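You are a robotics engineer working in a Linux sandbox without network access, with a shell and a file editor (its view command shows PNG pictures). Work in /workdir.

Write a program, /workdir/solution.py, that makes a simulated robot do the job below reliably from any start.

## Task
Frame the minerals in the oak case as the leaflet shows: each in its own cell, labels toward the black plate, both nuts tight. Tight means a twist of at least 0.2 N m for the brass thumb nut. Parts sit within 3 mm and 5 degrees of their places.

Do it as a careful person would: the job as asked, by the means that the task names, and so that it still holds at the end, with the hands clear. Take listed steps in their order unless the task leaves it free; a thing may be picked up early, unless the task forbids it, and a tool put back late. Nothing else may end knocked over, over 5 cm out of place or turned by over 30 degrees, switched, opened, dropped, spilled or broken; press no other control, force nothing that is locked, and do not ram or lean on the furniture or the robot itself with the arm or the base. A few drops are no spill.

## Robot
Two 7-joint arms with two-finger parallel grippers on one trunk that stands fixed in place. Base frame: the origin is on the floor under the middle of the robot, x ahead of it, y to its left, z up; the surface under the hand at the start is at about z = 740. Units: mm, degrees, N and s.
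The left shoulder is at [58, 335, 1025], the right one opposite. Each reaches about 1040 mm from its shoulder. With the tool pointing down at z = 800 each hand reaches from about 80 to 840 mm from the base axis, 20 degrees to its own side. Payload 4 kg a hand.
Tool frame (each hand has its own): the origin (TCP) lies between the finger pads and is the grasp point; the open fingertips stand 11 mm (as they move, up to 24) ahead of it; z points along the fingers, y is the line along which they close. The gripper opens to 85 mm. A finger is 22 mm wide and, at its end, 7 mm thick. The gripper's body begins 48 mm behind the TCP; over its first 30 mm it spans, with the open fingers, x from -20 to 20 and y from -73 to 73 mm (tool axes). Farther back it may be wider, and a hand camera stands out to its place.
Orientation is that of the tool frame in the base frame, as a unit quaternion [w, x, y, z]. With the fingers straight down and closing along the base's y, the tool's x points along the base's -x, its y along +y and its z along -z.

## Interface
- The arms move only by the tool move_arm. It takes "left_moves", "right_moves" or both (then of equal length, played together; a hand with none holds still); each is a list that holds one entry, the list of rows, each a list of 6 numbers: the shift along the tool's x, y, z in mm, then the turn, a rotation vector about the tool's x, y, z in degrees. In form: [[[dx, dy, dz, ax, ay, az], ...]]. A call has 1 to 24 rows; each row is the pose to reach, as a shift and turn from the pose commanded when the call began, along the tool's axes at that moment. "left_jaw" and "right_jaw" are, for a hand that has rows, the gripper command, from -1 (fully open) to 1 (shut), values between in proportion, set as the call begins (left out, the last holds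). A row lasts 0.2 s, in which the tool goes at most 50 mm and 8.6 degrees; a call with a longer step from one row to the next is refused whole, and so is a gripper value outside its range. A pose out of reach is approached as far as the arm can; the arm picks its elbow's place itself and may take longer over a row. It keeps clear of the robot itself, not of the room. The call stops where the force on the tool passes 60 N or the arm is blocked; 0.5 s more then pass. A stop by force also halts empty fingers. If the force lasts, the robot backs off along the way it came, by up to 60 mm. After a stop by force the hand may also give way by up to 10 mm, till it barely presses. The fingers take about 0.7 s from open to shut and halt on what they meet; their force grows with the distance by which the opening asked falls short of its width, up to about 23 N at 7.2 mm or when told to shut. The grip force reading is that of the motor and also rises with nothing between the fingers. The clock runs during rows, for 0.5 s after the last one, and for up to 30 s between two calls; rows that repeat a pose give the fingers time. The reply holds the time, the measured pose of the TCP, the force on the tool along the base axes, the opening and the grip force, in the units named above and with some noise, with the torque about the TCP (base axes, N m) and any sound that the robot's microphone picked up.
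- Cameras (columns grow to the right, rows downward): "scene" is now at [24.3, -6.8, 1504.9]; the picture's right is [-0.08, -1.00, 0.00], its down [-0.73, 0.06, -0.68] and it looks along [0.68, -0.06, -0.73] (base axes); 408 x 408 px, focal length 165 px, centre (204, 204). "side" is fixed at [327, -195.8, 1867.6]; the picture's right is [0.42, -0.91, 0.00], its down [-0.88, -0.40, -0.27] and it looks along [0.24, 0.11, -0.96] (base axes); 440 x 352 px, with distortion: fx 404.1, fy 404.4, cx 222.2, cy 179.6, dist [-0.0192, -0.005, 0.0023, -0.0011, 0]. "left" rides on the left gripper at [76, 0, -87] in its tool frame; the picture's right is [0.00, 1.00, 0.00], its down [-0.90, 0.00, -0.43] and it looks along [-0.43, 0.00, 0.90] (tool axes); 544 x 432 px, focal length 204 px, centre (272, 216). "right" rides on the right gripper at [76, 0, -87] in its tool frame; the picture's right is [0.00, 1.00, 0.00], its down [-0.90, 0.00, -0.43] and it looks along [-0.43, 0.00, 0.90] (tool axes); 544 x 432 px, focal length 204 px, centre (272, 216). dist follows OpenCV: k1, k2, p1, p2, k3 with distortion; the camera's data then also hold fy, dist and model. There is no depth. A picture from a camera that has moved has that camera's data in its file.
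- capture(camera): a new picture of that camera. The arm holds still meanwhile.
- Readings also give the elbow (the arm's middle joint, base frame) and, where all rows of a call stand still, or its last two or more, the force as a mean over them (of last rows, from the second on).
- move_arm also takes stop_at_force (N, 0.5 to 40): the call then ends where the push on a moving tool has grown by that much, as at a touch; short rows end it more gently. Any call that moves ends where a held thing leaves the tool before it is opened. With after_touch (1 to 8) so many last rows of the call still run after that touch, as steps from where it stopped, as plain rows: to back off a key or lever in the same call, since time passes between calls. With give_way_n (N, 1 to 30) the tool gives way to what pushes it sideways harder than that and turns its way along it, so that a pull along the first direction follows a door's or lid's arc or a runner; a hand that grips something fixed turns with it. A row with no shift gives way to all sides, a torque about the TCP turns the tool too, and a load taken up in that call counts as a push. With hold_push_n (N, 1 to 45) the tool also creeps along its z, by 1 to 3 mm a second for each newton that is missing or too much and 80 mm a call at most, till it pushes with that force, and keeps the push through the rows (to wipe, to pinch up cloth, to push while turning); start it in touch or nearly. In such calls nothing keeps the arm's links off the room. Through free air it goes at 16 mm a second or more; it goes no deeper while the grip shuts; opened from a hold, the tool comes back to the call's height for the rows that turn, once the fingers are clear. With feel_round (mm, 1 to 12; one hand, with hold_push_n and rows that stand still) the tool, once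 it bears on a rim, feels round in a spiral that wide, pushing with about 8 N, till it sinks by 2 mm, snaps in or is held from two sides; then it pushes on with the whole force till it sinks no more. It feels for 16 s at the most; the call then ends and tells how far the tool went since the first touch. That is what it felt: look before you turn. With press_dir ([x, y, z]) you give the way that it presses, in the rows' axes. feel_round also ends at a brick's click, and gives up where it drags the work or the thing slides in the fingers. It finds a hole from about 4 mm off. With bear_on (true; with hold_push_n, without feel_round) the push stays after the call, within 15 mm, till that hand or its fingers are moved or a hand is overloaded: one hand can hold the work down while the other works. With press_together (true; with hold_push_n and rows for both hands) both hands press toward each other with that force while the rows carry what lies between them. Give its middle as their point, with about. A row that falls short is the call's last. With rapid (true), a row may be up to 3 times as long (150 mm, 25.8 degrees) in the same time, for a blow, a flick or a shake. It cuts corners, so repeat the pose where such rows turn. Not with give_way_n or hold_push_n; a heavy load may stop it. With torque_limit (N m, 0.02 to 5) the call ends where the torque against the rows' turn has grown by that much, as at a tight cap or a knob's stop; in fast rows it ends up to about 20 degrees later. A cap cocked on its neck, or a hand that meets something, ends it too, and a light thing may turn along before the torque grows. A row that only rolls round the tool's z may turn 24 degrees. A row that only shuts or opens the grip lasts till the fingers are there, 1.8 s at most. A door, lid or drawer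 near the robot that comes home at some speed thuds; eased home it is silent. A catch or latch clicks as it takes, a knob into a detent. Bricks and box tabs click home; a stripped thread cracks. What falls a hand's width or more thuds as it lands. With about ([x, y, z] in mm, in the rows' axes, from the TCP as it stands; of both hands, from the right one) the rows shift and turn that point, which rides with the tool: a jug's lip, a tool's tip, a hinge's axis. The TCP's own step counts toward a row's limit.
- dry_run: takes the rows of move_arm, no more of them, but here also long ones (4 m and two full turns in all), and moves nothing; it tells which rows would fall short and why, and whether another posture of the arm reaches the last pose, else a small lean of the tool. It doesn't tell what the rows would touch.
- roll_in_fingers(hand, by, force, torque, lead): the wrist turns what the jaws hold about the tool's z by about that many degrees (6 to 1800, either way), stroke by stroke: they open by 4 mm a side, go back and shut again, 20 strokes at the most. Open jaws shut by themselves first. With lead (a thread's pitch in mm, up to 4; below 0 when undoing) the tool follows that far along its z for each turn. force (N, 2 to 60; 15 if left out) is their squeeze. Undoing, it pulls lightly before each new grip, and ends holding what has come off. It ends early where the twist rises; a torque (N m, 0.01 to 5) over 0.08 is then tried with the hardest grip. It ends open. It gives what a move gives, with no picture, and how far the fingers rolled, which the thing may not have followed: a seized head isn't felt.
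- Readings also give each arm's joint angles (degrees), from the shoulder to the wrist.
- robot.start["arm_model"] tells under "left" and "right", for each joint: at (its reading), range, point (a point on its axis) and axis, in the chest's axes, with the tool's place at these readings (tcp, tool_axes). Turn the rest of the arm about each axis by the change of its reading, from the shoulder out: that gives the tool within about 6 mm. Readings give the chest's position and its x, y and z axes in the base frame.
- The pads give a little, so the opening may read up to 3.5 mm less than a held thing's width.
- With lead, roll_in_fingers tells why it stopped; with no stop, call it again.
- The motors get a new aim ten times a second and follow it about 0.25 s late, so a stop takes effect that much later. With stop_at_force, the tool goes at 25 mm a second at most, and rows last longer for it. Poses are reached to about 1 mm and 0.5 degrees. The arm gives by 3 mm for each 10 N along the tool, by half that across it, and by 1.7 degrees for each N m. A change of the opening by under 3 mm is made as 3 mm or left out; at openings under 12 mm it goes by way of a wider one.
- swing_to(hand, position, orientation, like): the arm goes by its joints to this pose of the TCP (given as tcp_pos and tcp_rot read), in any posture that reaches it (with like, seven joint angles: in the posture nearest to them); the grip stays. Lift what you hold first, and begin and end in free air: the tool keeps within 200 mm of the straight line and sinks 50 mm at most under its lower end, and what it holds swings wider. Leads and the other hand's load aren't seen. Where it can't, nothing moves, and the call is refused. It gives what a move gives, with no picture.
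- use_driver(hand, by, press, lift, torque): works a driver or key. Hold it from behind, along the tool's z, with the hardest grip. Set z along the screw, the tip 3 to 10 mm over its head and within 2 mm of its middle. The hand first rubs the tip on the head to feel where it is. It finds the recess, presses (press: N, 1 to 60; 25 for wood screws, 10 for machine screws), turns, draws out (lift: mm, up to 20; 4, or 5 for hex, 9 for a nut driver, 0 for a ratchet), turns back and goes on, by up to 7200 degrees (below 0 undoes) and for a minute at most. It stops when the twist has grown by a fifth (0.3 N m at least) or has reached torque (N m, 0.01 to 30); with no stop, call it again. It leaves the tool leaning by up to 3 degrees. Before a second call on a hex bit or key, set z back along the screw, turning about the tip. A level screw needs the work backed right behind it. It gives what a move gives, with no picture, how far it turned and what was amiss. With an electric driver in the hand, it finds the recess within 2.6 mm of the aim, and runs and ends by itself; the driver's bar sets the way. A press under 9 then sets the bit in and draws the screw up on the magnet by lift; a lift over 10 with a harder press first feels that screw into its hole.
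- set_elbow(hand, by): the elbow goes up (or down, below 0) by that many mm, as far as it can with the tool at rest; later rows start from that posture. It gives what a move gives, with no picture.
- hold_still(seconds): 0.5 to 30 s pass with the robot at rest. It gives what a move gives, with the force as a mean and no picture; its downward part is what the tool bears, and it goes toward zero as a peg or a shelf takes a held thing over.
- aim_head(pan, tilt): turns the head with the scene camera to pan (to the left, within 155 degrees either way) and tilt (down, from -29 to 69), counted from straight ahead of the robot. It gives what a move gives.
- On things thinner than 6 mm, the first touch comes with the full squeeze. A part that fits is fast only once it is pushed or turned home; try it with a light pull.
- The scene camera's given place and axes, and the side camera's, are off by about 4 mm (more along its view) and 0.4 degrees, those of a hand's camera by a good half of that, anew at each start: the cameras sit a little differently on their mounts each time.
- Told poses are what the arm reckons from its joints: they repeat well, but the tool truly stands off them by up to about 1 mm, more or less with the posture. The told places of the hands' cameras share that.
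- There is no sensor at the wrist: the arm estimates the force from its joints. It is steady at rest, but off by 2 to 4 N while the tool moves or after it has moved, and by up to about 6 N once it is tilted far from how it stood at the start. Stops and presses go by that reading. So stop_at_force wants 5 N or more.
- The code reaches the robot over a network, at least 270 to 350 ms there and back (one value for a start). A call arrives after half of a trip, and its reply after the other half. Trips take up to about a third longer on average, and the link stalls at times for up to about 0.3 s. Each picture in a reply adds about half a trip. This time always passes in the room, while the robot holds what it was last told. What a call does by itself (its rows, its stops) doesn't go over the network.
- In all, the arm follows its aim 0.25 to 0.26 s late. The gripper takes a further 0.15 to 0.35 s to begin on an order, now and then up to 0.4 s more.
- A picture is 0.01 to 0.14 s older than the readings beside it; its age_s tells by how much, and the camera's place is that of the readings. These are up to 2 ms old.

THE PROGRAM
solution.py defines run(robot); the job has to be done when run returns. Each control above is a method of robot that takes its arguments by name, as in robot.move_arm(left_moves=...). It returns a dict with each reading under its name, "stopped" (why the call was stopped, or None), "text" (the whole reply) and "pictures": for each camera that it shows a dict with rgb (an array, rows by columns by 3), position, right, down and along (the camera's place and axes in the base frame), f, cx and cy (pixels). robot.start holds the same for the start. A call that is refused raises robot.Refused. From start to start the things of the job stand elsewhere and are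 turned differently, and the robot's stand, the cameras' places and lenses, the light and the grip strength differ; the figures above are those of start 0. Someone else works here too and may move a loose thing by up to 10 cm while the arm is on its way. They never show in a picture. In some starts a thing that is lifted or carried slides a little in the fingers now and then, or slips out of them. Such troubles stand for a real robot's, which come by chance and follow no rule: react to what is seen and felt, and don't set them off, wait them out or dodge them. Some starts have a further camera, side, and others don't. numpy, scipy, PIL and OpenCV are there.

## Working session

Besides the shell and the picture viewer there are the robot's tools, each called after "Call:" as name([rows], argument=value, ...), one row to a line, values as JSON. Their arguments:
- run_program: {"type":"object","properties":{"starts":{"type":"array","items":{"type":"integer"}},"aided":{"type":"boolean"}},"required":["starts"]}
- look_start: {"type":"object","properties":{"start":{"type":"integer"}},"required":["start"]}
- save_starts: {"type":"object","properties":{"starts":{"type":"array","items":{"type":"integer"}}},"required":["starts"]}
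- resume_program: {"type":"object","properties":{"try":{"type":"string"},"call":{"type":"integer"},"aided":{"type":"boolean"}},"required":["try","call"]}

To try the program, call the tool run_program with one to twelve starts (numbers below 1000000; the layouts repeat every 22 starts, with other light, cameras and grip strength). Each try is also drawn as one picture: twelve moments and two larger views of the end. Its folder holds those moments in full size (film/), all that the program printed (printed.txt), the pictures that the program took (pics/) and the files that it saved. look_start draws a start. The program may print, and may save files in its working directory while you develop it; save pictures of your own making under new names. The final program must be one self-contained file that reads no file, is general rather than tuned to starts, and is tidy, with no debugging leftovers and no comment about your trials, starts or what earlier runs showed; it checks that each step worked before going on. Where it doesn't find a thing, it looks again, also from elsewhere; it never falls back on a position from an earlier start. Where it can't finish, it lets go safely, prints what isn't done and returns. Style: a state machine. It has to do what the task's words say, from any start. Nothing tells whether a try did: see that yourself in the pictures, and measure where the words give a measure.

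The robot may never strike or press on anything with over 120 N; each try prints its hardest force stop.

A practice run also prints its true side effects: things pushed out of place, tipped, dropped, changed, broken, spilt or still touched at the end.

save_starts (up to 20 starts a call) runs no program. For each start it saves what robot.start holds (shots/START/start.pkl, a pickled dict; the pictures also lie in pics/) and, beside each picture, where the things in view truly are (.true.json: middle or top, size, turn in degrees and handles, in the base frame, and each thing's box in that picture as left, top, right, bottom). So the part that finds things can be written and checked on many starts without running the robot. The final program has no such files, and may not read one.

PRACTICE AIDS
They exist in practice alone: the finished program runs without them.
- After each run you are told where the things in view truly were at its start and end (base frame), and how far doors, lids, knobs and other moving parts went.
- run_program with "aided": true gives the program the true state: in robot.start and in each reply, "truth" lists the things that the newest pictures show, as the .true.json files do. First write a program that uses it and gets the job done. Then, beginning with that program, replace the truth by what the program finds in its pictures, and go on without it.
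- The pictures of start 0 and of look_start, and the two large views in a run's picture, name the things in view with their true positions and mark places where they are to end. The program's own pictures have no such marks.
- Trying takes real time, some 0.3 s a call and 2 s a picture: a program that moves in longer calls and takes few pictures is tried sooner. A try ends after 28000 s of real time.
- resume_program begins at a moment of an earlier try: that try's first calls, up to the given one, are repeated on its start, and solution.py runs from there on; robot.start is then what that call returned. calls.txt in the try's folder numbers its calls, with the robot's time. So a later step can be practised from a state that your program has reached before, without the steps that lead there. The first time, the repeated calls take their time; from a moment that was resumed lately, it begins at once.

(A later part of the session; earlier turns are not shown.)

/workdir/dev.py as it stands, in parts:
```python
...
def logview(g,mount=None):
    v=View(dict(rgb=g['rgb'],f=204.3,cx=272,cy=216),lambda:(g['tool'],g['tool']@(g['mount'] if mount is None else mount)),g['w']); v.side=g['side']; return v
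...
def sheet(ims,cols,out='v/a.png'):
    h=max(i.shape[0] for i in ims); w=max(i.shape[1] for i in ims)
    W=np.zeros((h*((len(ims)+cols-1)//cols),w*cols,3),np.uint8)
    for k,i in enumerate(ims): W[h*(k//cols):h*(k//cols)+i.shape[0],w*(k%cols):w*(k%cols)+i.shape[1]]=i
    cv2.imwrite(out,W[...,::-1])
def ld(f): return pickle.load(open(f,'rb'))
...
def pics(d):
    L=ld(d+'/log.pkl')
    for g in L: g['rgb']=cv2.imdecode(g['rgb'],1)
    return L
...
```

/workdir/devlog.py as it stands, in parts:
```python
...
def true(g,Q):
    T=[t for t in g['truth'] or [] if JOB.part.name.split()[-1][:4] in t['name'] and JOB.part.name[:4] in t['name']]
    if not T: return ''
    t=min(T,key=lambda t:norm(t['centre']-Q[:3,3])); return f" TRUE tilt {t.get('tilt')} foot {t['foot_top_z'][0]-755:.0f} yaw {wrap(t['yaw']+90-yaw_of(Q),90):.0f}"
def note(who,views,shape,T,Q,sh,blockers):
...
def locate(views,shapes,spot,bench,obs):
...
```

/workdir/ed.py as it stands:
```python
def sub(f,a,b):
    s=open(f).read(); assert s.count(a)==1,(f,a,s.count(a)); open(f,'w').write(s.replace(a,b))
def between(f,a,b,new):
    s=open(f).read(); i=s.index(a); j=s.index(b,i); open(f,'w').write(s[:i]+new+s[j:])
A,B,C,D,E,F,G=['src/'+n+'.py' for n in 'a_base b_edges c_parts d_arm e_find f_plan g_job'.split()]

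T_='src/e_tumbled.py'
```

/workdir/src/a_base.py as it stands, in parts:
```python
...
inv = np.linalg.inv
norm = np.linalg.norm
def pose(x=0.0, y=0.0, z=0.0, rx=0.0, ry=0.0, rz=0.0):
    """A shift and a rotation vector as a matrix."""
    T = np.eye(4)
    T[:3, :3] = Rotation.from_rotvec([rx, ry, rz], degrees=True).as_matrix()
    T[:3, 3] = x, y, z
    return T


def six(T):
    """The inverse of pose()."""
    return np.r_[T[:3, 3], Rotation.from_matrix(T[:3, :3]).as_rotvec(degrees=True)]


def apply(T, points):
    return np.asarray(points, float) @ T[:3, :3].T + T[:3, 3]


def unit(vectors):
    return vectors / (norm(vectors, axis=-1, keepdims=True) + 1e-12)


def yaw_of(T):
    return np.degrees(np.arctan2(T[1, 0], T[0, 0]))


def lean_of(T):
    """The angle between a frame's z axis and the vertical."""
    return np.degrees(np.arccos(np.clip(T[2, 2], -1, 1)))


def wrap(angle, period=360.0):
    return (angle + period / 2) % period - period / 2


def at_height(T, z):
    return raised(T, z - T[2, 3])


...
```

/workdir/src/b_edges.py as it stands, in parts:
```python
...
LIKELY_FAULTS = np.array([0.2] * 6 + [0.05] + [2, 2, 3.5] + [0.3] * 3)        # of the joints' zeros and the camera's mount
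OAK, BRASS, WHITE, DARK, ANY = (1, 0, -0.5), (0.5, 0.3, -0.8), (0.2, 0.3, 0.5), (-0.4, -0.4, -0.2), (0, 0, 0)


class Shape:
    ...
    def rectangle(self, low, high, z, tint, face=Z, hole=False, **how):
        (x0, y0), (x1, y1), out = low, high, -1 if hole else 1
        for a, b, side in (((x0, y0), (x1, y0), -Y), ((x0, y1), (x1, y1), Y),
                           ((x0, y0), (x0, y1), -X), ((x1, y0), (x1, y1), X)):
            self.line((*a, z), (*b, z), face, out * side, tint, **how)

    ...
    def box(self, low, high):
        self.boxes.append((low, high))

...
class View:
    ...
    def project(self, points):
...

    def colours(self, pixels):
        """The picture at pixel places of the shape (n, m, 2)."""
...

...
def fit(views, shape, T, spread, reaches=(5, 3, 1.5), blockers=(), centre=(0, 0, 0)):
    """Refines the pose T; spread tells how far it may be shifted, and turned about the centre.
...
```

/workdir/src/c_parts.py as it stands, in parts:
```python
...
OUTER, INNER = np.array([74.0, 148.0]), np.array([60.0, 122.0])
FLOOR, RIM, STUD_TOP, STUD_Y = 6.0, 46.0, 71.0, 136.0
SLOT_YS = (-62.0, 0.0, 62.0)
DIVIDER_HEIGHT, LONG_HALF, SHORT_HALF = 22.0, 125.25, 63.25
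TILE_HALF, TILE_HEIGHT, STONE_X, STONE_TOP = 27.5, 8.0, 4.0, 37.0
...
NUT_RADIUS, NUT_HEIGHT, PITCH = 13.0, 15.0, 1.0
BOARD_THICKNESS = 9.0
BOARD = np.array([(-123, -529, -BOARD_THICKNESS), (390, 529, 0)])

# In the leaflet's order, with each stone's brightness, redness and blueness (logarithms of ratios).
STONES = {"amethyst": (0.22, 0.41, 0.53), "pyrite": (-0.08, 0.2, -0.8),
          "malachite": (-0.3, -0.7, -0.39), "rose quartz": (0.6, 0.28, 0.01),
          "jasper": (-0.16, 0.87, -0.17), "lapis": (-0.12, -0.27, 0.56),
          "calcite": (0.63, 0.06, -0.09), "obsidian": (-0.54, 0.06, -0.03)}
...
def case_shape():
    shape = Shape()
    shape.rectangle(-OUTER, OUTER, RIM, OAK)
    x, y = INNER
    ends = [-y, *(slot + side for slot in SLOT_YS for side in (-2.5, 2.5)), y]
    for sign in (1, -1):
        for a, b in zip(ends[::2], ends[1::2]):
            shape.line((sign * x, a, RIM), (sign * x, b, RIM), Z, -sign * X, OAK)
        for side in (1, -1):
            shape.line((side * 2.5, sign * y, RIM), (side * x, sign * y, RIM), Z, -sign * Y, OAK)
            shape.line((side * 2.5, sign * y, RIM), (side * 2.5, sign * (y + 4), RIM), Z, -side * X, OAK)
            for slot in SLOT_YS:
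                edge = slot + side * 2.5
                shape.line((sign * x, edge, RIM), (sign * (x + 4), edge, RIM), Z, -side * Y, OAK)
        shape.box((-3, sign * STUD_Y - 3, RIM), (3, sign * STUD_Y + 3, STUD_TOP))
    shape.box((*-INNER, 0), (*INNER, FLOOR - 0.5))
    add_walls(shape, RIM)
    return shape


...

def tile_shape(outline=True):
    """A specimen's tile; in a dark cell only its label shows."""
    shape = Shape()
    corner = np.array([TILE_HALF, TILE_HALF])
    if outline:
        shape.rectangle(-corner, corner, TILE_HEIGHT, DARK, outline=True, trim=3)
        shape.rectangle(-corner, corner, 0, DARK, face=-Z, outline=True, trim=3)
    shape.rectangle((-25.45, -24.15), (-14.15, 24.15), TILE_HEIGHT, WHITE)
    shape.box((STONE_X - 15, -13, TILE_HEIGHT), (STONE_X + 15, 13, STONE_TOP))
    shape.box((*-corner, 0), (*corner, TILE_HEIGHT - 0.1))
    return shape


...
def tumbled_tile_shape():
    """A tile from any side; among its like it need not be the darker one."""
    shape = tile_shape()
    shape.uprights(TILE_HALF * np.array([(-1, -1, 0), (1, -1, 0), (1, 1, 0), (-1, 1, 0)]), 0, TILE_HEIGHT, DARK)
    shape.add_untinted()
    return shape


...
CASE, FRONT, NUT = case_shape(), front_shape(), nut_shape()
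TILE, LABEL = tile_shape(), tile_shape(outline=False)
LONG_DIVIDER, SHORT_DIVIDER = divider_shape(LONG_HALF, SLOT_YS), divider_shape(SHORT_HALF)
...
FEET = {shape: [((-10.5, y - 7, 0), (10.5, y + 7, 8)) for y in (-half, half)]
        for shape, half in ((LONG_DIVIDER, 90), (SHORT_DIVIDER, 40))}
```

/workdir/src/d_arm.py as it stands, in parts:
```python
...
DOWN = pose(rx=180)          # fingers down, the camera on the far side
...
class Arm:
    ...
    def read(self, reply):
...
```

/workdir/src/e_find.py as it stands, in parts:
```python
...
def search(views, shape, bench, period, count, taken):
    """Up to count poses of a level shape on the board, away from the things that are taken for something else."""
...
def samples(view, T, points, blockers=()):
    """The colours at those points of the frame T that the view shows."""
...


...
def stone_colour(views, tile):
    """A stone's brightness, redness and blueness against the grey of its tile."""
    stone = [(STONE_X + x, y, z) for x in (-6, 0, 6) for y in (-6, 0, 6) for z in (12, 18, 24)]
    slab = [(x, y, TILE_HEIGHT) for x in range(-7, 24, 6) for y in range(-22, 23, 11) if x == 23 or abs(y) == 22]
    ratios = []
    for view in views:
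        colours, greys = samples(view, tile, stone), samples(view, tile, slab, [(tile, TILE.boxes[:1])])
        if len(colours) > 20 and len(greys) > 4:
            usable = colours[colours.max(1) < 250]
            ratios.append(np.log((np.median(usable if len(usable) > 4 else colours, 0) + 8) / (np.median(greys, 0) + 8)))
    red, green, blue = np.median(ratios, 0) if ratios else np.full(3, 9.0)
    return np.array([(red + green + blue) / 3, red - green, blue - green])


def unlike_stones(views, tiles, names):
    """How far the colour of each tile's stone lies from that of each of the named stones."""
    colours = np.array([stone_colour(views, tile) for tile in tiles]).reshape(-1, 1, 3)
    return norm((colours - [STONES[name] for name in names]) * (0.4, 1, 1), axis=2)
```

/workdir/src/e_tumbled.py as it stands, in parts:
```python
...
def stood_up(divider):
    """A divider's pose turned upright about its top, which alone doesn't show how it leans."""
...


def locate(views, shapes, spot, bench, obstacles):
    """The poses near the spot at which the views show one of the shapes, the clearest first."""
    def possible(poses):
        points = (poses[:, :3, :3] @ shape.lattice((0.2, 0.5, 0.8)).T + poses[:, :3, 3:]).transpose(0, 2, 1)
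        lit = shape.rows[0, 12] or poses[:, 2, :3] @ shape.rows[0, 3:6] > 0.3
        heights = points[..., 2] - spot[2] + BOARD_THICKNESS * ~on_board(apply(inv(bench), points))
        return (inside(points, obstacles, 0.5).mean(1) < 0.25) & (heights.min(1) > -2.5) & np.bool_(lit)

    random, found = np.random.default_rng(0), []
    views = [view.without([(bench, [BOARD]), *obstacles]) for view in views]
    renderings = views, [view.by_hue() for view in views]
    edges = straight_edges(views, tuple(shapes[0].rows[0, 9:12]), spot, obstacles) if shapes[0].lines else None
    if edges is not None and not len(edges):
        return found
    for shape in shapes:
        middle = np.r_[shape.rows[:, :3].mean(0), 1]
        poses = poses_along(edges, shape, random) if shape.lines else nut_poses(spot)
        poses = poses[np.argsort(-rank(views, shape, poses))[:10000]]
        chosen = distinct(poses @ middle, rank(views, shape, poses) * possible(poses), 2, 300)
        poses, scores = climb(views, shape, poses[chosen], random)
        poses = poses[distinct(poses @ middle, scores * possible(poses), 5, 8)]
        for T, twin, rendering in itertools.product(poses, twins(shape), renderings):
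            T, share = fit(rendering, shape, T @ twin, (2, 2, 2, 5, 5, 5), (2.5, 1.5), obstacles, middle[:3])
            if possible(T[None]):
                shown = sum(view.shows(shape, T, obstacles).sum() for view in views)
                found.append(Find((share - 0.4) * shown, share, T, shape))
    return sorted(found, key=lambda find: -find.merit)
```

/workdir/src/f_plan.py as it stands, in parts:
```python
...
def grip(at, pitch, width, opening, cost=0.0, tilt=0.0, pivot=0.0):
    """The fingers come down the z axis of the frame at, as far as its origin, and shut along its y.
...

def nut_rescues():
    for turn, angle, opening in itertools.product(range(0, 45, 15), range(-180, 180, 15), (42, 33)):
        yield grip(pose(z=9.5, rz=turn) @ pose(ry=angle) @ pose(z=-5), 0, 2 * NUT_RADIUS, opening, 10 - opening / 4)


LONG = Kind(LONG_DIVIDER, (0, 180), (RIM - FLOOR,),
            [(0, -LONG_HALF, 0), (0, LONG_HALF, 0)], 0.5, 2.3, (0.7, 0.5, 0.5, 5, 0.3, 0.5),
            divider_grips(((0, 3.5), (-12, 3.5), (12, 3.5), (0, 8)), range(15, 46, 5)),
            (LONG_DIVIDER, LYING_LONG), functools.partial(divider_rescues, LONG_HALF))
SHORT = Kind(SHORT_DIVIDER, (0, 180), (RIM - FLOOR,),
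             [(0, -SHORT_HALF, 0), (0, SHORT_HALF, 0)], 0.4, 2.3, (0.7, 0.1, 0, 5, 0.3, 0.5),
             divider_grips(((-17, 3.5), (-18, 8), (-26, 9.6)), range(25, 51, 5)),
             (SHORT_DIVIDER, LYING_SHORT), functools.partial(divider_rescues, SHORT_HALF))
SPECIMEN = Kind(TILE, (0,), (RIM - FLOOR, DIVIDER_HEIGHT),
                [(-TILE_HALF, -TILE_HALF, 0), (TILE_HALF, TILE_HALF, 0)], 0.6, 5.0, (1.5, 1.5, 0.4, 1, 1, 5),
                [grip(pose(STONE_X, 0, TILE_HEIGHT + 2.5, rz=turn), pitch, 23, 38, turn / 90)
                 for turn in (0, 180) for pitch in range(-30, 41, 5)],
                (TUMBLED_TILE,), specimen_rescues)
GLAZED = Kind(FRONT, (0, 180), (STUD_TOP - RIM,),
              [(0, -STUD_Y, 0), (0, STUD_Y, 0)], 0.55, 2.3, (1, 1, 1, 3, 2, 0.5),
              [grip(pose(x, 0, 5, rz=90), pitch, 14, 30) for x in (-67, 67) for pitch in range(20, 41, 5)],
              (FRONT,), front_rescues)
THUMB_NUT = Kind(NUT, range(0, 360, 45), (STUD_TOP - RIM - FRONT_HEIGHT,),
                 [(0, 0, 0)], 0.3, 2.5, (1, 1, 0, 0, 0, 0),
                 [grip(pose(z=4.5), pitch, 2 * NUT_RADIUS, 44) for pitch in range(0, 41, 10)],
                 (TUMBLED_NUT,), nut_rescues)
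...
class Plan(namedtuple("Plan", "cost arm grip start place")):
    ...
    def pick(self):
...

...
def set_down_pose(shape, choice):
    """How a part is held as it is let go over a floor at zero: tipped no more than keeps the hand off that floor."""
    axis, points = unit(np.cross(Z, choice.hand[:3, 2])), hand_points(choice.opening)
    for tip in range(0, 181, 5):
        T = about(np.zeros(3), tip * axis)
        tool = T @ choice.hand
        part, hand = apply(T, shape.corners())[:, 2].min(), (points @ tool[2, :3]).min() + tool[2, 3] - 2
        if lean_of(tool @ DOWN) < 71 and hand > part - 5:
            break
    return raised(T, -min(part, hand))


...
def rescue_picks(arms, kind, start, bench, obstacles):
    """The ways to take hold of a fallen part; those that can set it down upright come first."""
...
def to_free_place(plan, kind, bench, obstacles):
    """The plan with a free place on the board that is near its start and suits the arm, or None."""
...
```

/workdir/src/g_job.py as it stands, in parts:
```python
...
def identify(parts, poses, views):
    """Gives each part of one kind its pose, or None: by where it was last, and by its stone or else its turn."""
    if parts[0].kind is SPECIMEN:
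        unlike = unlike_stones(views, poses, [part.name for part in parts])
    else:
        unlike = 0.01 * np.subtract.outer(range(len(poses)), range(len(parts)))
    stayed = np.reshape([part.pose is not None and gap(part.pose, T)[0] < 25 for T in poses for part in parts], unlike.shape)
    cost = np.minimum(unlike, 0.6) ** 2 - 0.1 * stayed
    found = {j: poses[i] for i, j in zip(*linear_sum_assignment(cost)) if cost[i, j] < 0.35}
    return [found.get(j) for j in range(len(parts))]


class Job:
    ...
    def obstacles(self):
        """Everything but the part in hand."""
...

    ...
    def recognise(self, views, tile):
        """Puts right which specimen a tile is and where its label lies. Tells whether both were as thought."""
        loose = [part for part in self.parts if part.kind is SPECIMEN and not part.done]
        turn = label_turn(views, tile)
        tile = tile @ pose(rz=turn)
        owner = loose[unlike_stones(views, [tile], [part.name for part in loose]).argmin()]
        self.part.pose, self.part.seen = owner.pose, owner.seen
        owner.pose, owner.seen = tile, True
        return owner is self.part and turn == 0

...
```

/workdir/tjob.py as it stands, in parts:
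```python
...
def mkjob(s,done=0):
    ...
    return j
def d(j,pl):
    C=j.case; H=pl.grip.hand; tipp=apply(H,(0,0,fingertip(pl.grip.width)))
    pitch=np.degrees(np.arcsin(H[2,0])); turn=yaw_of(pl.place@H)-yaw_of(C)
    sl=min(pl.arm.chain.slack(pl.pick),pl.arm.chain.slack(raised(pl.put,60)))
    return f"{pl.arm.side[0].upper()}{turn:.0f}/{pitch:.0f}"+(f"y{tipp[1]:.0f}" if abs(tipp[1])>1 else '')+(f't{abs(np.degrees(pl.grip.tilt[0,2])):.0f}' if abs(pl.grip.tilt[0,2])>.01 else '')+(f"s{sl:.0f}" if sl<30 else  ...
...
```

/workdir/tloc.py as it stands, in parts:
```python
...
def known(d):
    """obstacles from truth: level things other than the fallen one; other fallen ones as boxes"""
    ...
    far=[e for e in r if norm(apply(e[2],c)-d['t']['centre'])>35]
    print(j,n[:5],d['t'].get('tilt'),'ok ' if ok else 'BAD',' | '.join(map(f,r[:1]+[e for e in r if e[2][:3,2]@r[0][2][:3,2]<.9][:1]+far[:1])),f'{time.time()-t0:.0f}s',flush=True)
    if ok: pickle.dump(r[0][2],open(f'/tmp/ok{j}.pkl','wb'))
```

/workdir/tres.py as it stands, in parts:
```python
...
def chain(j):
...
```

View /workdir/v/a.png

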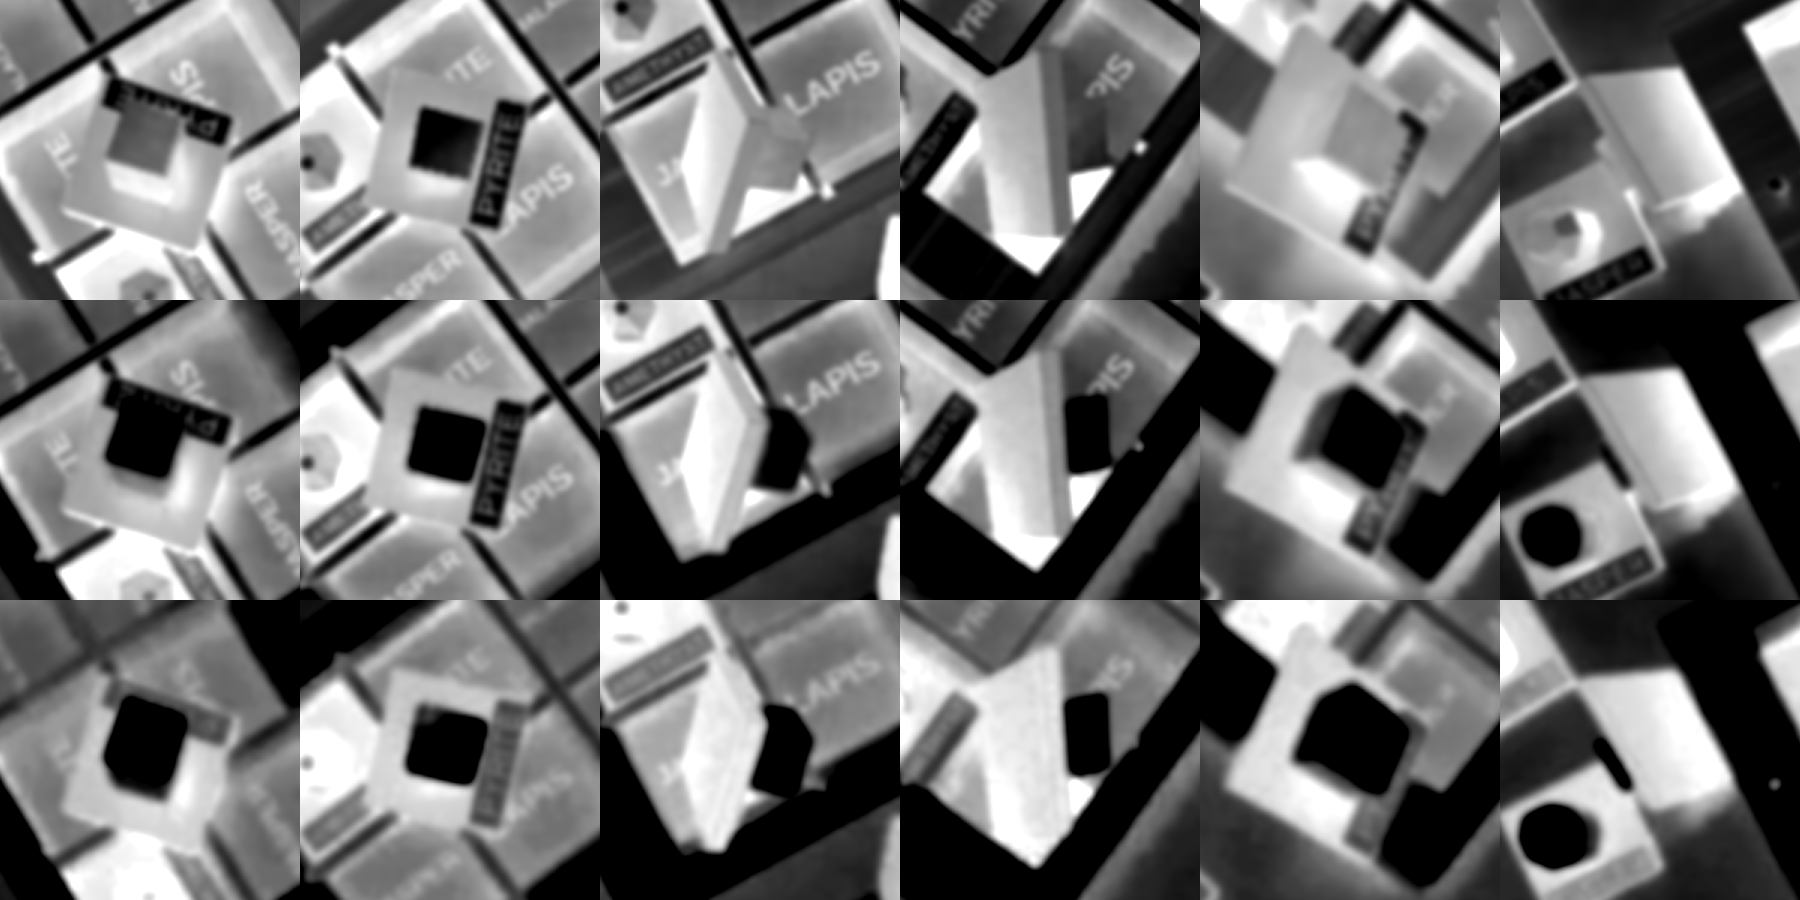

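```bash
cd /workdir; cat > treg.py <<'E'
"""treg.py make | KIND part nparts [patch-code] : locator regression"""
from tjob import *
def kindof(n): return 'long' if 'long' in n else 'short' if 'short' in n else 'front' if 'glazed' in n else 'nut' if 'nut' in n else 'tile'
if sys.argv[1]=='make':
    import tloc; out=[]
    for j,d in enumerate(tloc.D):
        obs,board=tloc.known(d); out.append(dict(run=d['run'],i=d['i'],kind=kindof(d['t']['name']),spot=np.r_[d['spot'],board],bench=at_height(obs[0][0],board),obs=obs,t=d['t'],all=d['all']))
    for r in sorted(glob.glob('runs/0[3-9]*')):
        if r<'runs/036' or not os.path.exists(r+'/log.pkl'): continue
        L=ld(r+'/log.pkl'); seen=[]
        for i,g in enumerate(L):
            if 'locate' not in g: continue
            pn=g['tag'].split(' ',1)[1]; spot,obs=g['locate'][:2]; A=[t for h in L[i:i+5] for t in h['truth'] or []]
            others=g['locate'][3] if len(g['locate'])>3 else [o for o in obs if len(o[1])==1 and o[1][0][0][0]==-2]
            T=[t for t in A if pn.split()[-1][:4] in t['name'] and pn[:4] in t['name'] and not (kindof(pn) in('short','nut') and any(norm((t['centre']-o[0][:3,3])[:2])<5 and abs(t['foot_top_z'][0]-o[0][2,3])<3 and (kindof(pn)=='nut' or abs(wrap(t['yaw']+90-yaw_of(o[0]),180))<5) for o in others))]
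            if not T: continue
            t=min(T,key=lambda t:norm(t['centre']-spot))
            if norm((t['centre']-spot)[:2])>110 or sum(norm(np.subtract(t['centre'],c))<3 for c in seen)>=2: continue
            seen.append(t['centre']); out.append(dict(run=r,i=i,kind=kindof(pn),spot=spot,bench=at_height(obs[1][0],spot[2]),obs=obs,t=t,all=[t]))
    pickle.dump(out,open('reg.pkl','wb')); print({k:sum(d['kind']==k for d in out) for k in('long','short','tile','front','nut')}); sys.exit()
SH={'long':LONG,'short':SHORT,'tile':SPECIMEN,'front':GLAZED,'nut':THUMB_NUT}; SH={k:v.tumbled for k,v in SH.items()}
if sys.argv[4:]: exec(sys.argv[4])
P=functools.lru_cache(1)(pics); R=[(j,d) for j,d in enumerate(ld('reg.pkl')) if (j in eval(sys.argv[1]+',') if sys.argv[1][0].isdigit() else re.search(sys.argv[1],d['kind']))]
for j,d in R[int(sys.argv[2])::int(sys.argv[3])]:
    V=[logview(g) for g in P(d['run'])[d['i']:d['i']+5]]; t0=time.time(); r=locate(V,SH[d['kind']],d['spot'],d['bench'],d['obs']); c=(0,0,d['t']['size'][2]/2)
    def who(T):
        p=apply(T,c); t=min(d['all'],key=lambda t:norm(t['centre']-p)); return t,norm(t['centre']-p)
    r=[e._replace(pose=stood_up(e.pose)) if e.shape in FEET else e for e in r]
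    r=[e for e in r if who(e[2])[0]==d['t'] or who(e[2])[1]>25 or not who(e[2])[0].get('tilt')]; err=lambda e:norm(apply(e[2],c)-d['t']['centre'])
    f=lambda e:f"{e[0]:.0f}/{e[1]:.2f} e{err(e):.1f} t{lean_of(e[2]):.0f}"+(str(apply(inv(d['obs'][0][0])@e[2],c).round().astype(int)) if err(e)>35 else '')
    ok=r and err(r[0])<3.2 and abs(lean_of(r[0][2])-d['t'].get('tilt',0))<6; far=[e for e in r if err(e)>70]
    print(j,d['run'][5:].replace('start',''),d['i'],d['t']['name'][:5],d['t'].get('tilt'),'ok ' if ok and r[0][1]>.62 else 'WEAK' if ok else 'BAD',' | '.join(map(f,r[:1]+[e for e in r if e[2][:3,2]@r[0][2][:3,2]<.9][:1]+far[:1])),f'{time.time()-t0:.0f}s',flush=True)
E
cat > tr.sh <<'E'
export OMP_NUM_THREADS=1; (python treg.py "$2" 0 2 "${3:-pass}" > /tmp/a$1.txt 2>&1 & python treg.py "$2" 1 2 "${3:-pass}" >/tmp/b$1.txt 2>&1; wait); sort -n /tmp/a$1.txt /tmp/b$1.txt > reg_$1.out; grep -v " ok " reg_$1.out; grep -c " ok " reg_$1.out
E
cp okp/* /tmp/ 2>/dev/null; ls okp | head -3; python treg.py make
cat > t.py <<'E'
from ed import *
sub(B,'''OAK, BRASS, WHITE, DARK, ANY = (1, 0, -0.5), (0.5, 0.3, -0.8), (0.2, 0.3, 0.5), (-0.4, -0.4, -0.2), (0, 0, 0)
''','''OAK, BRASS, SLATE, WHITE = (1, 0, -0.5), (0.5, 0.3, -0.8), (-1.6, -0.3, 1.3), (0.2, 0.3, 0.5)
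LIGHT, DARK, ANY = (0.4, 0.4, 0.2), (-0.4, -0.4, -0.2), (0, 0, 0)
''')
sub(C,'''def tile_shape(outline=True):''','''def tile_shape(tint, label=WHITE):''')
sub(C,'''    if outline:
        shape.rectangle(-corner, corner, TILE_HEIGHT, DARK, outline=True, trim=3)
        shape.rectangle(-corner, corner, 0, DARK, face=-Z, outline=True, trim=3)
    shape.rectangle((-25.45, -24.15), (-14.15, 24.15), TILE_HEIGHT, WHITE)''','''    if tint:
        shape.rectangle(-corner, corner, TILE_HEIGHT, tint, outline=True, trim=3)
        shape.rectangle(-corner, corner, 0, tint, face=-Z, outline=True, trim=3)
    shape.rectangle((-25.45, -24.15), (-14.15, 24.15), TILE_HEIGHT, label)''')
sub(C,"    shape = tile_shape()\n","    shape = tile_shape(SLATE, LIGHT)\n")
sub(C,"0, TILE_HEIGHT, DARK)\n","0, TILE_HEIGHT, SLATE)\n")
sub(C,"tile_shape(), tile_shape(outline=False)","tile_shape(DARK), tile_shape(None)")
sub(C,"(390, 529, 0)])","(390, 529, 0)])\nMAT = BOARD + [(6, 6, 0), (-6, -6, 0)]")
sub(T_,"(bench, [BOARD])","(bench, [BOARD, MAT])")
E
python t.py; cat > t2.py <<'E'
from tjob import *
for run,i in(('043_start202',34),('043_start205',95),('043_start203',134)):
    L=pics('runs/'+run); v=logview(L[i]); K=ld(f'runs/{run}/kept.pkl')[1]; B_=K[min(K)]['area']
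    xs=np.arange(-130,-108,1.); pts=np.array([[(x,y,0) for y in range(-60,60,10)] for x in xs]); c=np.median(v.colours(v.project(apply(B_,pts))),1); print(dict(zip(xs.astype(int).tolist(),c[:,0].round().astype(int).tolist())))
E
python t2.py
```

```text
ok0.pkl
ok1.pkl
ok10.pkl
{'long': 21, 'short': 18, 'tile': 50, 'front': 6, 'nut': 20}
{-130: 65, -129: 64, -128: 62, -127: 66, -126: 83, -125: 129, -124: 215, -123: 302, -122: 352, -121: 364, -120: 345, -119: 303, -118: 263, -117: 239, -116: 230, -115: 229, -114: 228, -113: 228, -112: 225, -111: 224, -110: 223, -109: 222}
{-130: 40, -129: 39, -128: 38, -127: 38, -126: 44, -125: 84, -124: 149, -123: 216, -122: 247, -121: 250, -120: 237, -119: 205, -118: 164, -117: 148, -116: 145, -115: 144, -114: 144, -113: 143, -112: 143, -111: 142, -110: 139, -109: 137}
{-130: 70, -129: 69, -128: 68, -127: 91, -126: 169, -125: 301, -124: 386, -123: 411, -122: 412, -121: 379, -120: 316, -119: 268, -118: 252, -117: 253, -116: 253, -115: 253, -114: 253, -113: 252, -112: 251, -111: 245, -110: 241, -109: 237}
```

```bash
cd /workdir; sed -i 's/MAT = BOARD + \[(6, 6, 0), (-6, -6, 0)\]/MAT = BOARD + [(4, 4, 0), (-4, -4, 0)]/' src/c_parts.py; cat tres.py; cat > t2.py <<'E'
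from tjob import *
def restore(run,n=None):
    s0,K=ld(f'runs/{run}/kept.pkl'); st=K[n or max(K)]; j=mkjob(0); j.case,j.board,j.bench=st['case'],st['board'],st['area']; j.surroundings,j.stands=st['feet']
    for a,m in zip(j.arms,st['mounts']): a.chain.__dict__.update(m[2])
    for p,(P,dn,sn) in zip(j.parts,st['parts']): p.pose,p.done,p.seen=P,dn,sn
    j.part=next(p for p in j.parts if not p.done); return j
for run in('043_start209','043_start206'):
    j=restore(run); p=j.part; print(p.name,six(inv(j.case)@p.pose)); obs=j.obstacles()
    picks=list(itertools.islice(rescue_picks(j.arms,p.kind,p.pose,j.bench,obs),400)); print(len(picks))
    for pl in picks[:400:25]: print(pl.arm.side,round(pl.cost,1),round(lean_of(pl.pick@DOWN)),round(lean_of(set_down_pose(NUT,pl.grip))),pl.grip.opening,bool(to_free_place(pl,p.kind,j.bench,obs)))
E
OMP_NUM_THREADS=1 timeout 500 python t2.py
```

```text
from tjob import *
import tloc
def dr(j,e,pl):
    if pl is None: return 'NONE'
    g=pl.grip; tp=apply(g.hand,(0,0,fingertip(g.width))).round().astype(int)
    return f"{e.name[:4]} {pl.arm.side[0]} w{g.width:.0f}/{g.opening:.0f} at{tp} t{gap(np.eye(4),g.tilt)[1]:.0f} lean {lean_of(pl.pick@DOWN):.0f}>{lean_of(pl.put@DOWN):.0f} tip {lean_of(pl.place):.0f} to {apply(inv(j.case),pl.place[:3,3]).round().astype(int)}".replace('[ ','[').replace('  ',' ')
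def chain(j):
    e,pl=first(j); s=dr(j,e,pl)
    if e is Errand.PASS:
        s+=' | '+dr(j,Errand.RESCUE,j.plan_rescue([a for a in j.arms if a is not pl.arm],pl.place,[(pl.put,hand_boxes(pl.grip.opening)+[[-8],[8]])]))
    return s
if __name__=='__main__':
  for i in eval(sys.argv[1]):
    dd=tloc.D[i]
    if not os.path.exists(f'okp/ok{i}.pkl'): continue
    T=ld(f'okp/ok{i}.pkl'); j=mkjob(int(dd['run'].split('start')[1])%22); obs,j.board=tloc.known(dd); j.case=j.bench=at_height(obs[0][0],j.board)
    obs+=[(j.bench,[b]) for b in BESIDE_BOARD]
    j.obstacles=lambda:obs; j.part=next(p for p in j.parts if p.name==dd['name']); 
    if 'div' in dd['name'] and lean_of(T)<25: T=stood_up(T)
    j.part.pose=T; t0=time.time()
    print(i,dd['name'][:5],f'{lean_of(T):.0f}',apply(inv(j.case)@T,(0,0,8)).round().astype(int),chain(j),f'{time.time()-t0:.0f}s',flush=True)
thumb nut [-20.32  70.48  65.28 179.45   1.93  -0.67]
170
left -0.6 1 0 42 False
right -0.6 1 0 42 False
left 1.7 1 0 33 False
right 1.7 1 0 33 False
left 24.9 14 95 42 True
right 25.1 16 95 42 True
right 28.9 15 115 42 True
thumb nut [  26.25 -108.99   63.77  179.61    5.57    0.97]
0
```

```bash
cd /workdir; cat > t.py <<'E'
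from ed import *
sub(F,"unit(np.cross(Z, choice.hand[:3, 2])), hand_points","unit(np.cross(Z, choice.hand[:3, :3] @ (Z - X / 100))), hand_points")
between(F,"def nut_rescues","LONG = Kind",'''def nut_rescues():
    for turn, angle, opening, (aside, past) in itertools.product(range(0, 45, 15), range(-180, 180, 15), (42, 33), ((0, 5), (4, 3), (-4, 3))):
        at = pose(z=9.5, rz=turn) @ pose(ry=angle) @ pose(aside, 0, -past)
        yield grip(at, 0, 2 * NUT_RADIUS, opening, 15 - past - opening / 4)


''')
s=open('t2.py').read(); i=s.index('def restore'); k=s.index('for run in'); t=open('tjob.py').read(); open('tjob.py','w').write(t.replace('def d(j,pl):',s[i:k]+'def d(j,pl):')); open('t2.py','w').write(s[:i]+s[k:].replace(':400:25',':100:20'))
E
python t.py; OMP_NUM_THREADS=1 timeout 500 python t2.py; (bash tr.sh A tile > /tmp/outA.txt 2>&1 &) ; sleep 500; cat /tmp/aA.txt /tmp/bA.txt | sort -n
```

```text
thumb nut [-20.32  70.48  65.28 179.45   1.93  -0.67]
400
right 23.6 44 65 42 True
right 23.9 45 65 42 True
left 24.8 14 95 42 True
left 25.0 16 95 42 True
left 25.2 29 80 42 True
thumb nut [  26.25 -108.99   63.77  179.61    5.57    0.97]
4
right 29.0 15 95 33 True
Still running in the background as job /tmp/bash_jobs.1000/5f39fc5e3014 (pid 7359).
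```

```bash
sleep 150; cd /workdir; cat /tmp/aA.txt /tmp/bA.txt | sort -n | cut -c1-135
```

```text
5 034_3 51 ameth 133 ok  519/0.86 e1.4 t131 | 413/0.77 e27.5 t49 28s
6 034_3 59 pyrit 42 ok  329/0.66 e2.5 t43 | -82/0.33 e21.8 t151 27s
7 034_3 67 malac 42 ok  400/0.80 e1.6 t40 | 81/0.47 e18.5 t137 23s
8 034_3 75 rose  44 ok  334/0.73 e1.2 t43 | 256/0.64 e27.6 t136 | 16/0.42 e108.8 t108[-19 170  13] 21s
9 034_3 83 jaspe 67 ok  329/0.68 e1.8 t67 | 83/0.49 e49.7 t39[ 6 66 48] | 39/0.47 e78.3 t83[-93  16  21] 24s
10 034_3 91 lapis 73 ok  392/0.74 e2.0 t73 | 312/0.69 e25.9 t106 25s
14 034_4 59 ameth 0 ok  348/0.78 e0.9 t1 | 324/0.76 e27.9 t175 24s
15 034_4 67 pyrit 127 ok  617/0.92 e1.0 t126 | 488/0.84 e25.7 t54 28s
16 034_4 75 malac 125 ok  480/0.80 e1.0 t124 | 368/0.73 e26.9 t56 27s
17 034_4 83 rose  63 BAD 319/0.69 e27.7 t116 | 313/0.69 e0.8 t65 24s
18 034_4 91 jaspe 0 BAD 219/0.66 e1.4 t7 | 182/0.58 e58.2 t130[33 76 20] | -18/0.38 e126.4 t93[-94 -20  15] 21s
19 034_4 99 lapis 9 ok  249/0.67 e0.5 t8 | 194/0.63 e104.5 t130[32 76 20] | 194/0.63 e104.5 t130[32 76 20] 23s
20 034_4 107 calci 0 ok  306/0.78 e0.8 t1 | 226/0.69 e29.0 t179 | 170/0.61 e106.7 t130[33 77 19] 21s
21 034_4 115 obsid 0 ok  537/0.86 e0.9 t1 | 120/0.50 e13.8 t28 23s
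29 034_7 51 ameth 128 ok  593/0.87 e1.2 t129 | 466/0.79 e28.1 t51 26s
30 034_7 59 pyrit 118 ok  536/0.90 e0.3 t117 | 436/0.85 e26.0 t63 26s
31 034_7 67 malac 103 ok  416/0.83 e0.8 t103 | 345/0.76 e27.3 t77 27s
32 034_7 75 rose  118 ok  526/0.89 e0.4 t118 | 441/0.83 e27.9 t62 26s
33 034_7 83 jaspe 53 BAD 389/0.73 e16.6 t55 25s
34 034_7 91 lapis 121 ok  398/0.81 e0.8 t120 | 302/0.75 e26.8 t60 25s
35 034_7 99 calci 54 BAD 404/0.81 e37.3 t63[-30  11  38] | 391/0.74 e1.2 t55 25s
36 034_7 107 obsid 0 ok  408/0.76 e0.6 t2 | 266/0.73 e77.1 t63[-28  11  38] | 266/0.73 e77.1 t63[-28  11  38] 24s
42 034_9 59 ameth 9 ok  318/0.73 e0.5 t9 | 73/0.47 e11.2 t30 | -77/0.33 e181.1 t122[-16 175  16] 22s
43 034_9 67 pyrit 31 ok  367/0.78 e1.2 t32 | 278/0.69 e25.7 t146 24s
44 034_9 75 malac 115 ok  417/0.85 e0.5 t114 | 319/0.76 e26.8 t66 28s
45 034_9 83 rose  0 BAD 436/0.75 e1.5 t8 | 382/0.84 e95.8 t57[-28  95  39] | 382/0.84 e95.8 t57[-28  95  39] 27s
46 034_9 91 jaspe 128 ok  483/0.81 e0.4 t127 | 410/0.75 e26.5 t54 | 406/0.83 e120.1 t57[-28  95  38] 27s
47 034_9 99 lapis 126 BAD 351/0.78 e48.2 t57[-30  96  38] | 248/0.65 e1.7 t126 | 14/0.43 e160.5 t94[ 43 -88  17] 24s
48 034_9 107 calci 0 ok  495/0.81 e1.1 t2 | 450/0.75 e54.9 t48[-19 227  35] 24s
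49 034_9 115 obsid 0 ok  278/0.69 e0.3 t1 | 176/0.55 e12.7 t150 | 139/0.59 e146.0 t53[29 61 42] 23s
62 037_3 31 ameth 0 ok  215/0.62 e2.1 t3 24s
63 037_3 61 pyrit 40 BAD 81/0.49 e2.9 t33 | -7/0.39 e125.7 t97[ 43 -27  22] | -7/0.39 e125.7 t97[ 43 -27  22] 23s
64 037_3 74 pyrit 40 ok  237/0.69 e2.4 t41 | 99/0.49 e15.2 t136 | 9/0.41 e160.9 t28[100 215  31] 24s
65 037_3 104 malac 125 ok  439/0.79 e1.9 t125 | 347/0.73 e26.9 t55 30s
66 037_3 109 malac 125 ok  564/0.85 e2.8 t125 | 420/0.77 e26.5 t55 | 328/0.75 e144.5 t1[ 23 316  17] 30s
67 037_3 122 malac 47 ok  435/0.82 e1.6 t48 | 62/0.46 e21.4 t142 | 24/0.43 e73.7 t9[ 98 244  36] 23s
87 042_2 69 malac 0 ok  448/0.76 e0.2 t2 | 70/0.45 e17.2 t38 25s
89 043_201 166 calci 0 ok  234/0.65 e0.9 t6 | 212/0.65 e28.8 t175 | -86/0.30 e162.6 t97[-96 -44  23] 24s
90 043_201 184 calci 0 ok  258/0.66 e1.3 t2 | 210/0.64 e28.7 t176 | -50/0.35 e105.4 t80[-94  19  23] 23s
96 043_203 132 pyrit 104 ok  252/0.78 e0.7 t103 | 204/0.74 e25.4 t77 | 6/0.41 e191.0 t17[ 98 215  29] 23s
97 043_203 137 pyrit 104 ok  303/0.77 e1.3 t103 | 239/0.70 e26.0 t76 | 30/0.49 e174.6 t42[-30 -95  28] 24s
98 043_204 132 jaspe 128 ok  630/0.91 e0.9 t127 | 502/0.83 e26.6 t53 27s
100 043_205 93 pyrit 0 BAD 23/0.44 e104.7 t81[-92  19  25] | -24/0.37 e187.5 t16[100 212  33] | 23/0.44 e104.7 t81[-92  19  25] 23s
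101 043_205 98 pyrit 0 WEAK 148/0.56 e2.4 t6 | -20/0.35 e148.1 t96[ 43 -91  17] | -20/0.35 e148.1 t96[ 43 -91  17] 25s
102 043_206 79 ameth 49 ok  445/0.82 e1.7 t50 | 50/0.45 e55.9 t54[  1 311  32] | -66/0.33 e79.7 t15[104 243  41] 25s
106 043_207 90 pyrit 31 ok  207/0.64 e1.3 t33 | 159/0.58 e24.8 t148 | -16/0.38 e161.7 t4[105 212  28] 25s
107 043_207 108 pyrit 31 WEAK 194/0.61 e0.3 t28 | 113/0.52 e25.8 t153 | -118/0.26 e140.0 t88[-94  23  21] 25s
109 043_208 93 pyrit 123 ok  454/0.86 e1.0 t122 | 391/0.82 e26.6 t58 28s
110 043_208 111 pyrit 123 ok  397/0.79 e0.9 t122 | 357/0.79 e26.7 t58 | -66/0.33 e192.2 t81[-92  40  25] 28s
114 043_210 97 ameth 133 ok  569/0.90 e0.7 t132 | 453/0.82 e29.2 t48 27s
```

```bash
cd /workdir; cat > t2.py <<'E'
from tjob import *
L=pics('runs/043_start205'); K=ld(f'runs/043_start205/kept.pkl')[1]; C=K[min(K)]['area']; ims=[]
for i in (3,7,94,96):
    v=logview(L[i],L[-1]['mount'] if L[i]['side']==L[-1]['side'] else None); T=fit([v],CASE,C,(5,5,5,1,1,1),(8,5,3,1.5))[0]
    ys=np.arange(-80,80,.25); zs=np.arange(50,-5,-.25); pts=np.array([[(-75,y,z) for y in ys] for z in zs]); im=cv2.remap(v.rgb,v.project(apply(T,pts)).astype(np.float32),None,cv2.INTER_CUBIC).clip(0,255).astype(np.uint8)
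    im[::40,::8]=255; im[::8,::40]=255; ims.append(im)
sheet(ims,2)
E
python t2.py
```

```text
(no output)
```

View /workdir/v/a.png

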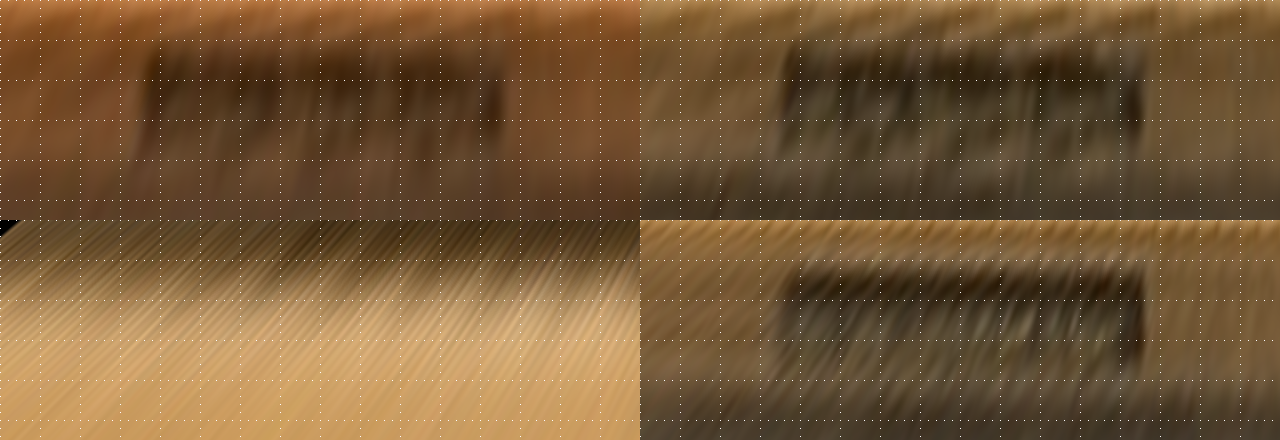

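```bash
cd /workdir; cat > t.py <<'E'
from ed import *
sub(C,"    shape.box((*-INNER, 0), (*INNER, FLOOR - 0.5))\n","    shape.box((*-INNER, 0), (*INNER, FLOOR - 0.5))\n    shape.box(*BLACK_PLATE)\n")
sub(C,"SLOT_YS = (","BLACK_PLATE = ((-75.5, -45, 10), (-74, 45, 38))\nSLOT_YS = (")
sub(E,"samples(view, tile, stone), samples(view, tile, slab, [(tile, TILE.boxes[:1])])","samples(view, tile, stone, [(tile, TILE.boxes[1:])]), samples(view, tile, slab, [(tile, TILE.boxes)])")
between(E,"def unlike_stones(","\n\n\n",'''def unlike_stones(views, tiles, stones):
    """How far the colour of each tile's stone lies from each of these."""
    colours = np.array([stone_colour(views, tile) for tile in tiles]).reshape(-1, 1, 3)
    return norm((colours - stones) * (0.4, 1, 1), axis=2)


def shows_stone(views, tile, stone):
    """Whether a stone of this colour, rather than the bare tile, shows where the pose puts it."""
    (unlike, unlike_bare), = unlike_stones(views, [tile], [stone, (0, 0, 0)])
    return unlike < min(0.45, unlike_bare)''')
sub(G,"unlike_stones(views, poses, [part.name for","unlike_stones(views, poses, [STONES[part.name] for")
sub(G,"unlike_stones(views, [tile], [part.name for","unlike_stones(views, [tile], [STONES[part.name] for")
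sub(T_,"possible(poses), 2, 300)","possible(poses), 2.5, 450)")
sub(T_,"possible(poses), 5, 8)","possible(poses), 5, 12)")
sub('treg.py',"; c=(0,0,d['t']['size'][2]/2)\n","; c=(0,0,d['t']['size'][2]/2)\n    if d['kind']=='tile': st=STONES[d['t']['name'][:-9]]; r=sorted([e._replace(merit=e.merit*(1+.25*shows_stone(V,e.pose,st))) for e in r if e.share>.45],key=lambda e:-e.merit)\n")
sub('treg.py','''t{lean_of(e[2]):.0f}"+''','''t{lean_of(e[2]):.0f}"+'*'*int(d['kind']=='tile' and shows_stone(V,e.pose,st))+''')
E
python t.py; (bash tr.sh B tile > /tmp/outB.txt 2>&1; bash tr.sh C 'long|short|nut|front' > /tmp/outC.txt 2>&1); cut -c1-110 reg_B.out; cat /tmp/outC.txt
```

```text
Still running in the background as job /tmp/bash_jobs.1000/604da72fd59b (pid 7541).
```

```bash
cd /workdir; cut -c1-105 reg_B.out | sed 's/ [0-9]*s$//' 
```

```text
5 034_3 51 ameth 133 ok  519/0.86 e1.4 t131 | 412/0.77 e27.5 t49
6 034_3 59 pyrit 42 ok  411/0.66 e2.5 t43* | 162/0.57 e21.7 t83*
7 034_3 67 malac 42 ok  429/0.75 e2.3 t40*
8 034_3 75 rose  44 ok  413/0.73 e1.3 t43* | 253/0.64 e27.4 t136
9 034_3 83 jaspe 67 ok  409/0.69 e1.8 t67* | 78/0.49 e46.9 t49[ 4 66 43] | 39/0.47 e78.3 t83[-93  16  21]
10 034_3 91 lapis 73 ok  495/0.74 e2.1 t73* | 310/0.68 e25.9 t106
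14 034_4 59 ameth 0 ok  435/0.78 e0.9 t1* | 324/0.76 e27.9 t175
15 034_4 67 pyrit 127 ok  617/0.92 e1.0 t126 | 487/0.83 e25.7 t54
16 034_4 75 malac 125 ok  478/0.80 e1.0 t124 | 367/0.73 e26.8 t56
17 034_4 83 rose  63 ok  392/0.69 e0.8 t65* | 319/0.69 e27.7 t116
18 034_4 91 jaspe 0 BAD 274/0.66 e1.4 t7* | 192/0.59 e58.3 t130[33 76 20]
19 034_4 99 lapis 9 ok  311/0.67 e0.5 t8* | 194/0.63 e104.5 t130[32 76 20] | 194/0.63 e104.5 t130[32 76 2
20 034_4 107 calci 0 ok  383/0.78 e0.8 t1* | 226/0.69 e29.0 t179 | 182/0.63 e106.7 t130[33 77 19]
21 034_4 115 obsid 0 ok  671/0.86 e0.9 t1* | 120/0.47 e12.6 t28*
29 034_7 51 ameth 128 ok  543/0.83 e1.2 t129 | 392/0.73 e28.1 t51
30 034_7 59 pyrit 118 ok  534/0.90 e0.3 t117 | 435/0.85 e25.9 t63
31 034_7 67 malac 103 ok  516/0.83 e0.7 t103* | 326/0.74 e27.4 t77
32 034_7 75 rose  118 ok  526/0.89 e0.4 t118 | 441/0.83 e27.9 t62
33 034_7 83 jaspe 53 BAD 389/0.73 e16.6 t55
34 034_7 91 lapis 121 ok  400/0.81 e0.8 t120 | 301/0.75 e26.8 t60
35 034_7 99 calci 54 ok  488/0.74 e1.2 t55* | 404/0.81 e37.3 t63[-30  11  38]
36 034_7 107 obsid 0 ok  509/0.76 e0.9 t3* | 265/0.73 e77.1 t63[-28  11  38] | 265/0.73 e77.1 t63[-28  11
42 034_9 59 ameth 9 ok  451/0.77 e0.5 t9* | 96/0.48 e11.9 t31*
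43 034_9 67 pyrit 31 ok  459/0.78 e1.2 t32* | 278/0.69 e25.7 t146
44 034_9 75 malac 115 ok  522/0.85 e0.5 t114* | 319/0.76 e26.8 t66
45 034_9 83 rose  0 BAD 544/0.75 e1.5 t8* | 379/0.84 e95.8 t58[-28  95  39] | 379/0.84 e95.8 t58[-28  95 
46 034_9 91 jaspe 128 ok  481/0.80 e0.6 t127 | 414/0.75 e26.9 t53 | 404/0.82 e120.1 t57[-28  95  38]
47 034_9 99 lapis 126 BAD 343/0.77 e48.1 t57[-30  96  38] | 253/0.65 e0.9 t127
48 034_9 107 calci 0 ok  619/0.81 e1.1 t2* | 441/0.75 e54.9 t49[-19 227  35]
49 034_9 115 obsid 0 ok  422/0.74 e0.7 t1* | 163/0.54 e12.6 t150 | 139/0.59 e146.0 t53[29 61 42]
62 037_3 31 ameth 0 ok  268/0.62 e2.1 t3*
63 037_3 61 pyrit 40 BAD 101/0.49 e2.9 t33*
64 037_3 74 pyrit 40 ok  320/0.70 e2.5 t38* | 99/0.49 e15.2 t136 | 47/0.48 e124.5 t104[ 41 -25  24]
65 037_3 104 malac 125 ok  453/0.81 e2.2 t125 | 347/0.73 e26.9 t55
66 037_3 109 malac 125 ok  565/0.85 e2.9 t125 | 416/0.77 e26.6 t55 | 328/0.75 e144.5 t1[ 23 316  17]
67 037_3 122 malac 47 ok  537/0.81 e1.6 t48* | 62/0.46 e21.4 t142
87 042_2 69 malac 0 ok  551/0.76 e0.3 t2*
89 043_201 166 calci 0 ok  293/0.65 e0.9 t6* | 212/0.65 e28.8 t175
90 043_201 184 calci 0 ok  294/0.64 e1.3 t2* | 198/0.63 e29.5 t176
96 043_203 132 pyrit 104 ok  312/0.78 e0.7 t103* | 207/0.75 e25.4 t77
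97 043_203 137 pyrit 104 ok  371/0.76 e1.3 t103* | 236/0.70 e25.9 t77 | 64/0.59 e175.0 t34[-44 -96  31] 2
98 043_204 132 jaspe 128 ok  631/0.91 e0.9 t127 | 505/0.83 e26.6 t53
100 043_205 93 pyrit 0 BAD 
101 043_205 98 pyrit 0 WEAK 185/0.56 e2.4 t6*
102 043_206 79 ameth 49 ok  546/0.81 e1.6 t49*
106 043_207 90 pyrit 31 BAD 193/0.57 e2.7 t21* | 87/0.50 e27.1 t159
107 043_207 108 pyrit 31 WEAK 242/0.61 e0.3 t28* | 113/0.52 e25.8 t153
109 043_208 93 pyrit 123 ok  454/0.86 e1.0 t122 | 392/0.82 e26.5 t59
110 043_208 111 pyrit 123 ok  397/0.79 e0.9 t122 | 346/0.77 e26.6 t58
114 043_210 97 ameth 133 ok  569/0.90 e0.7 t132 | 452/0.82 e29.2 t48
```

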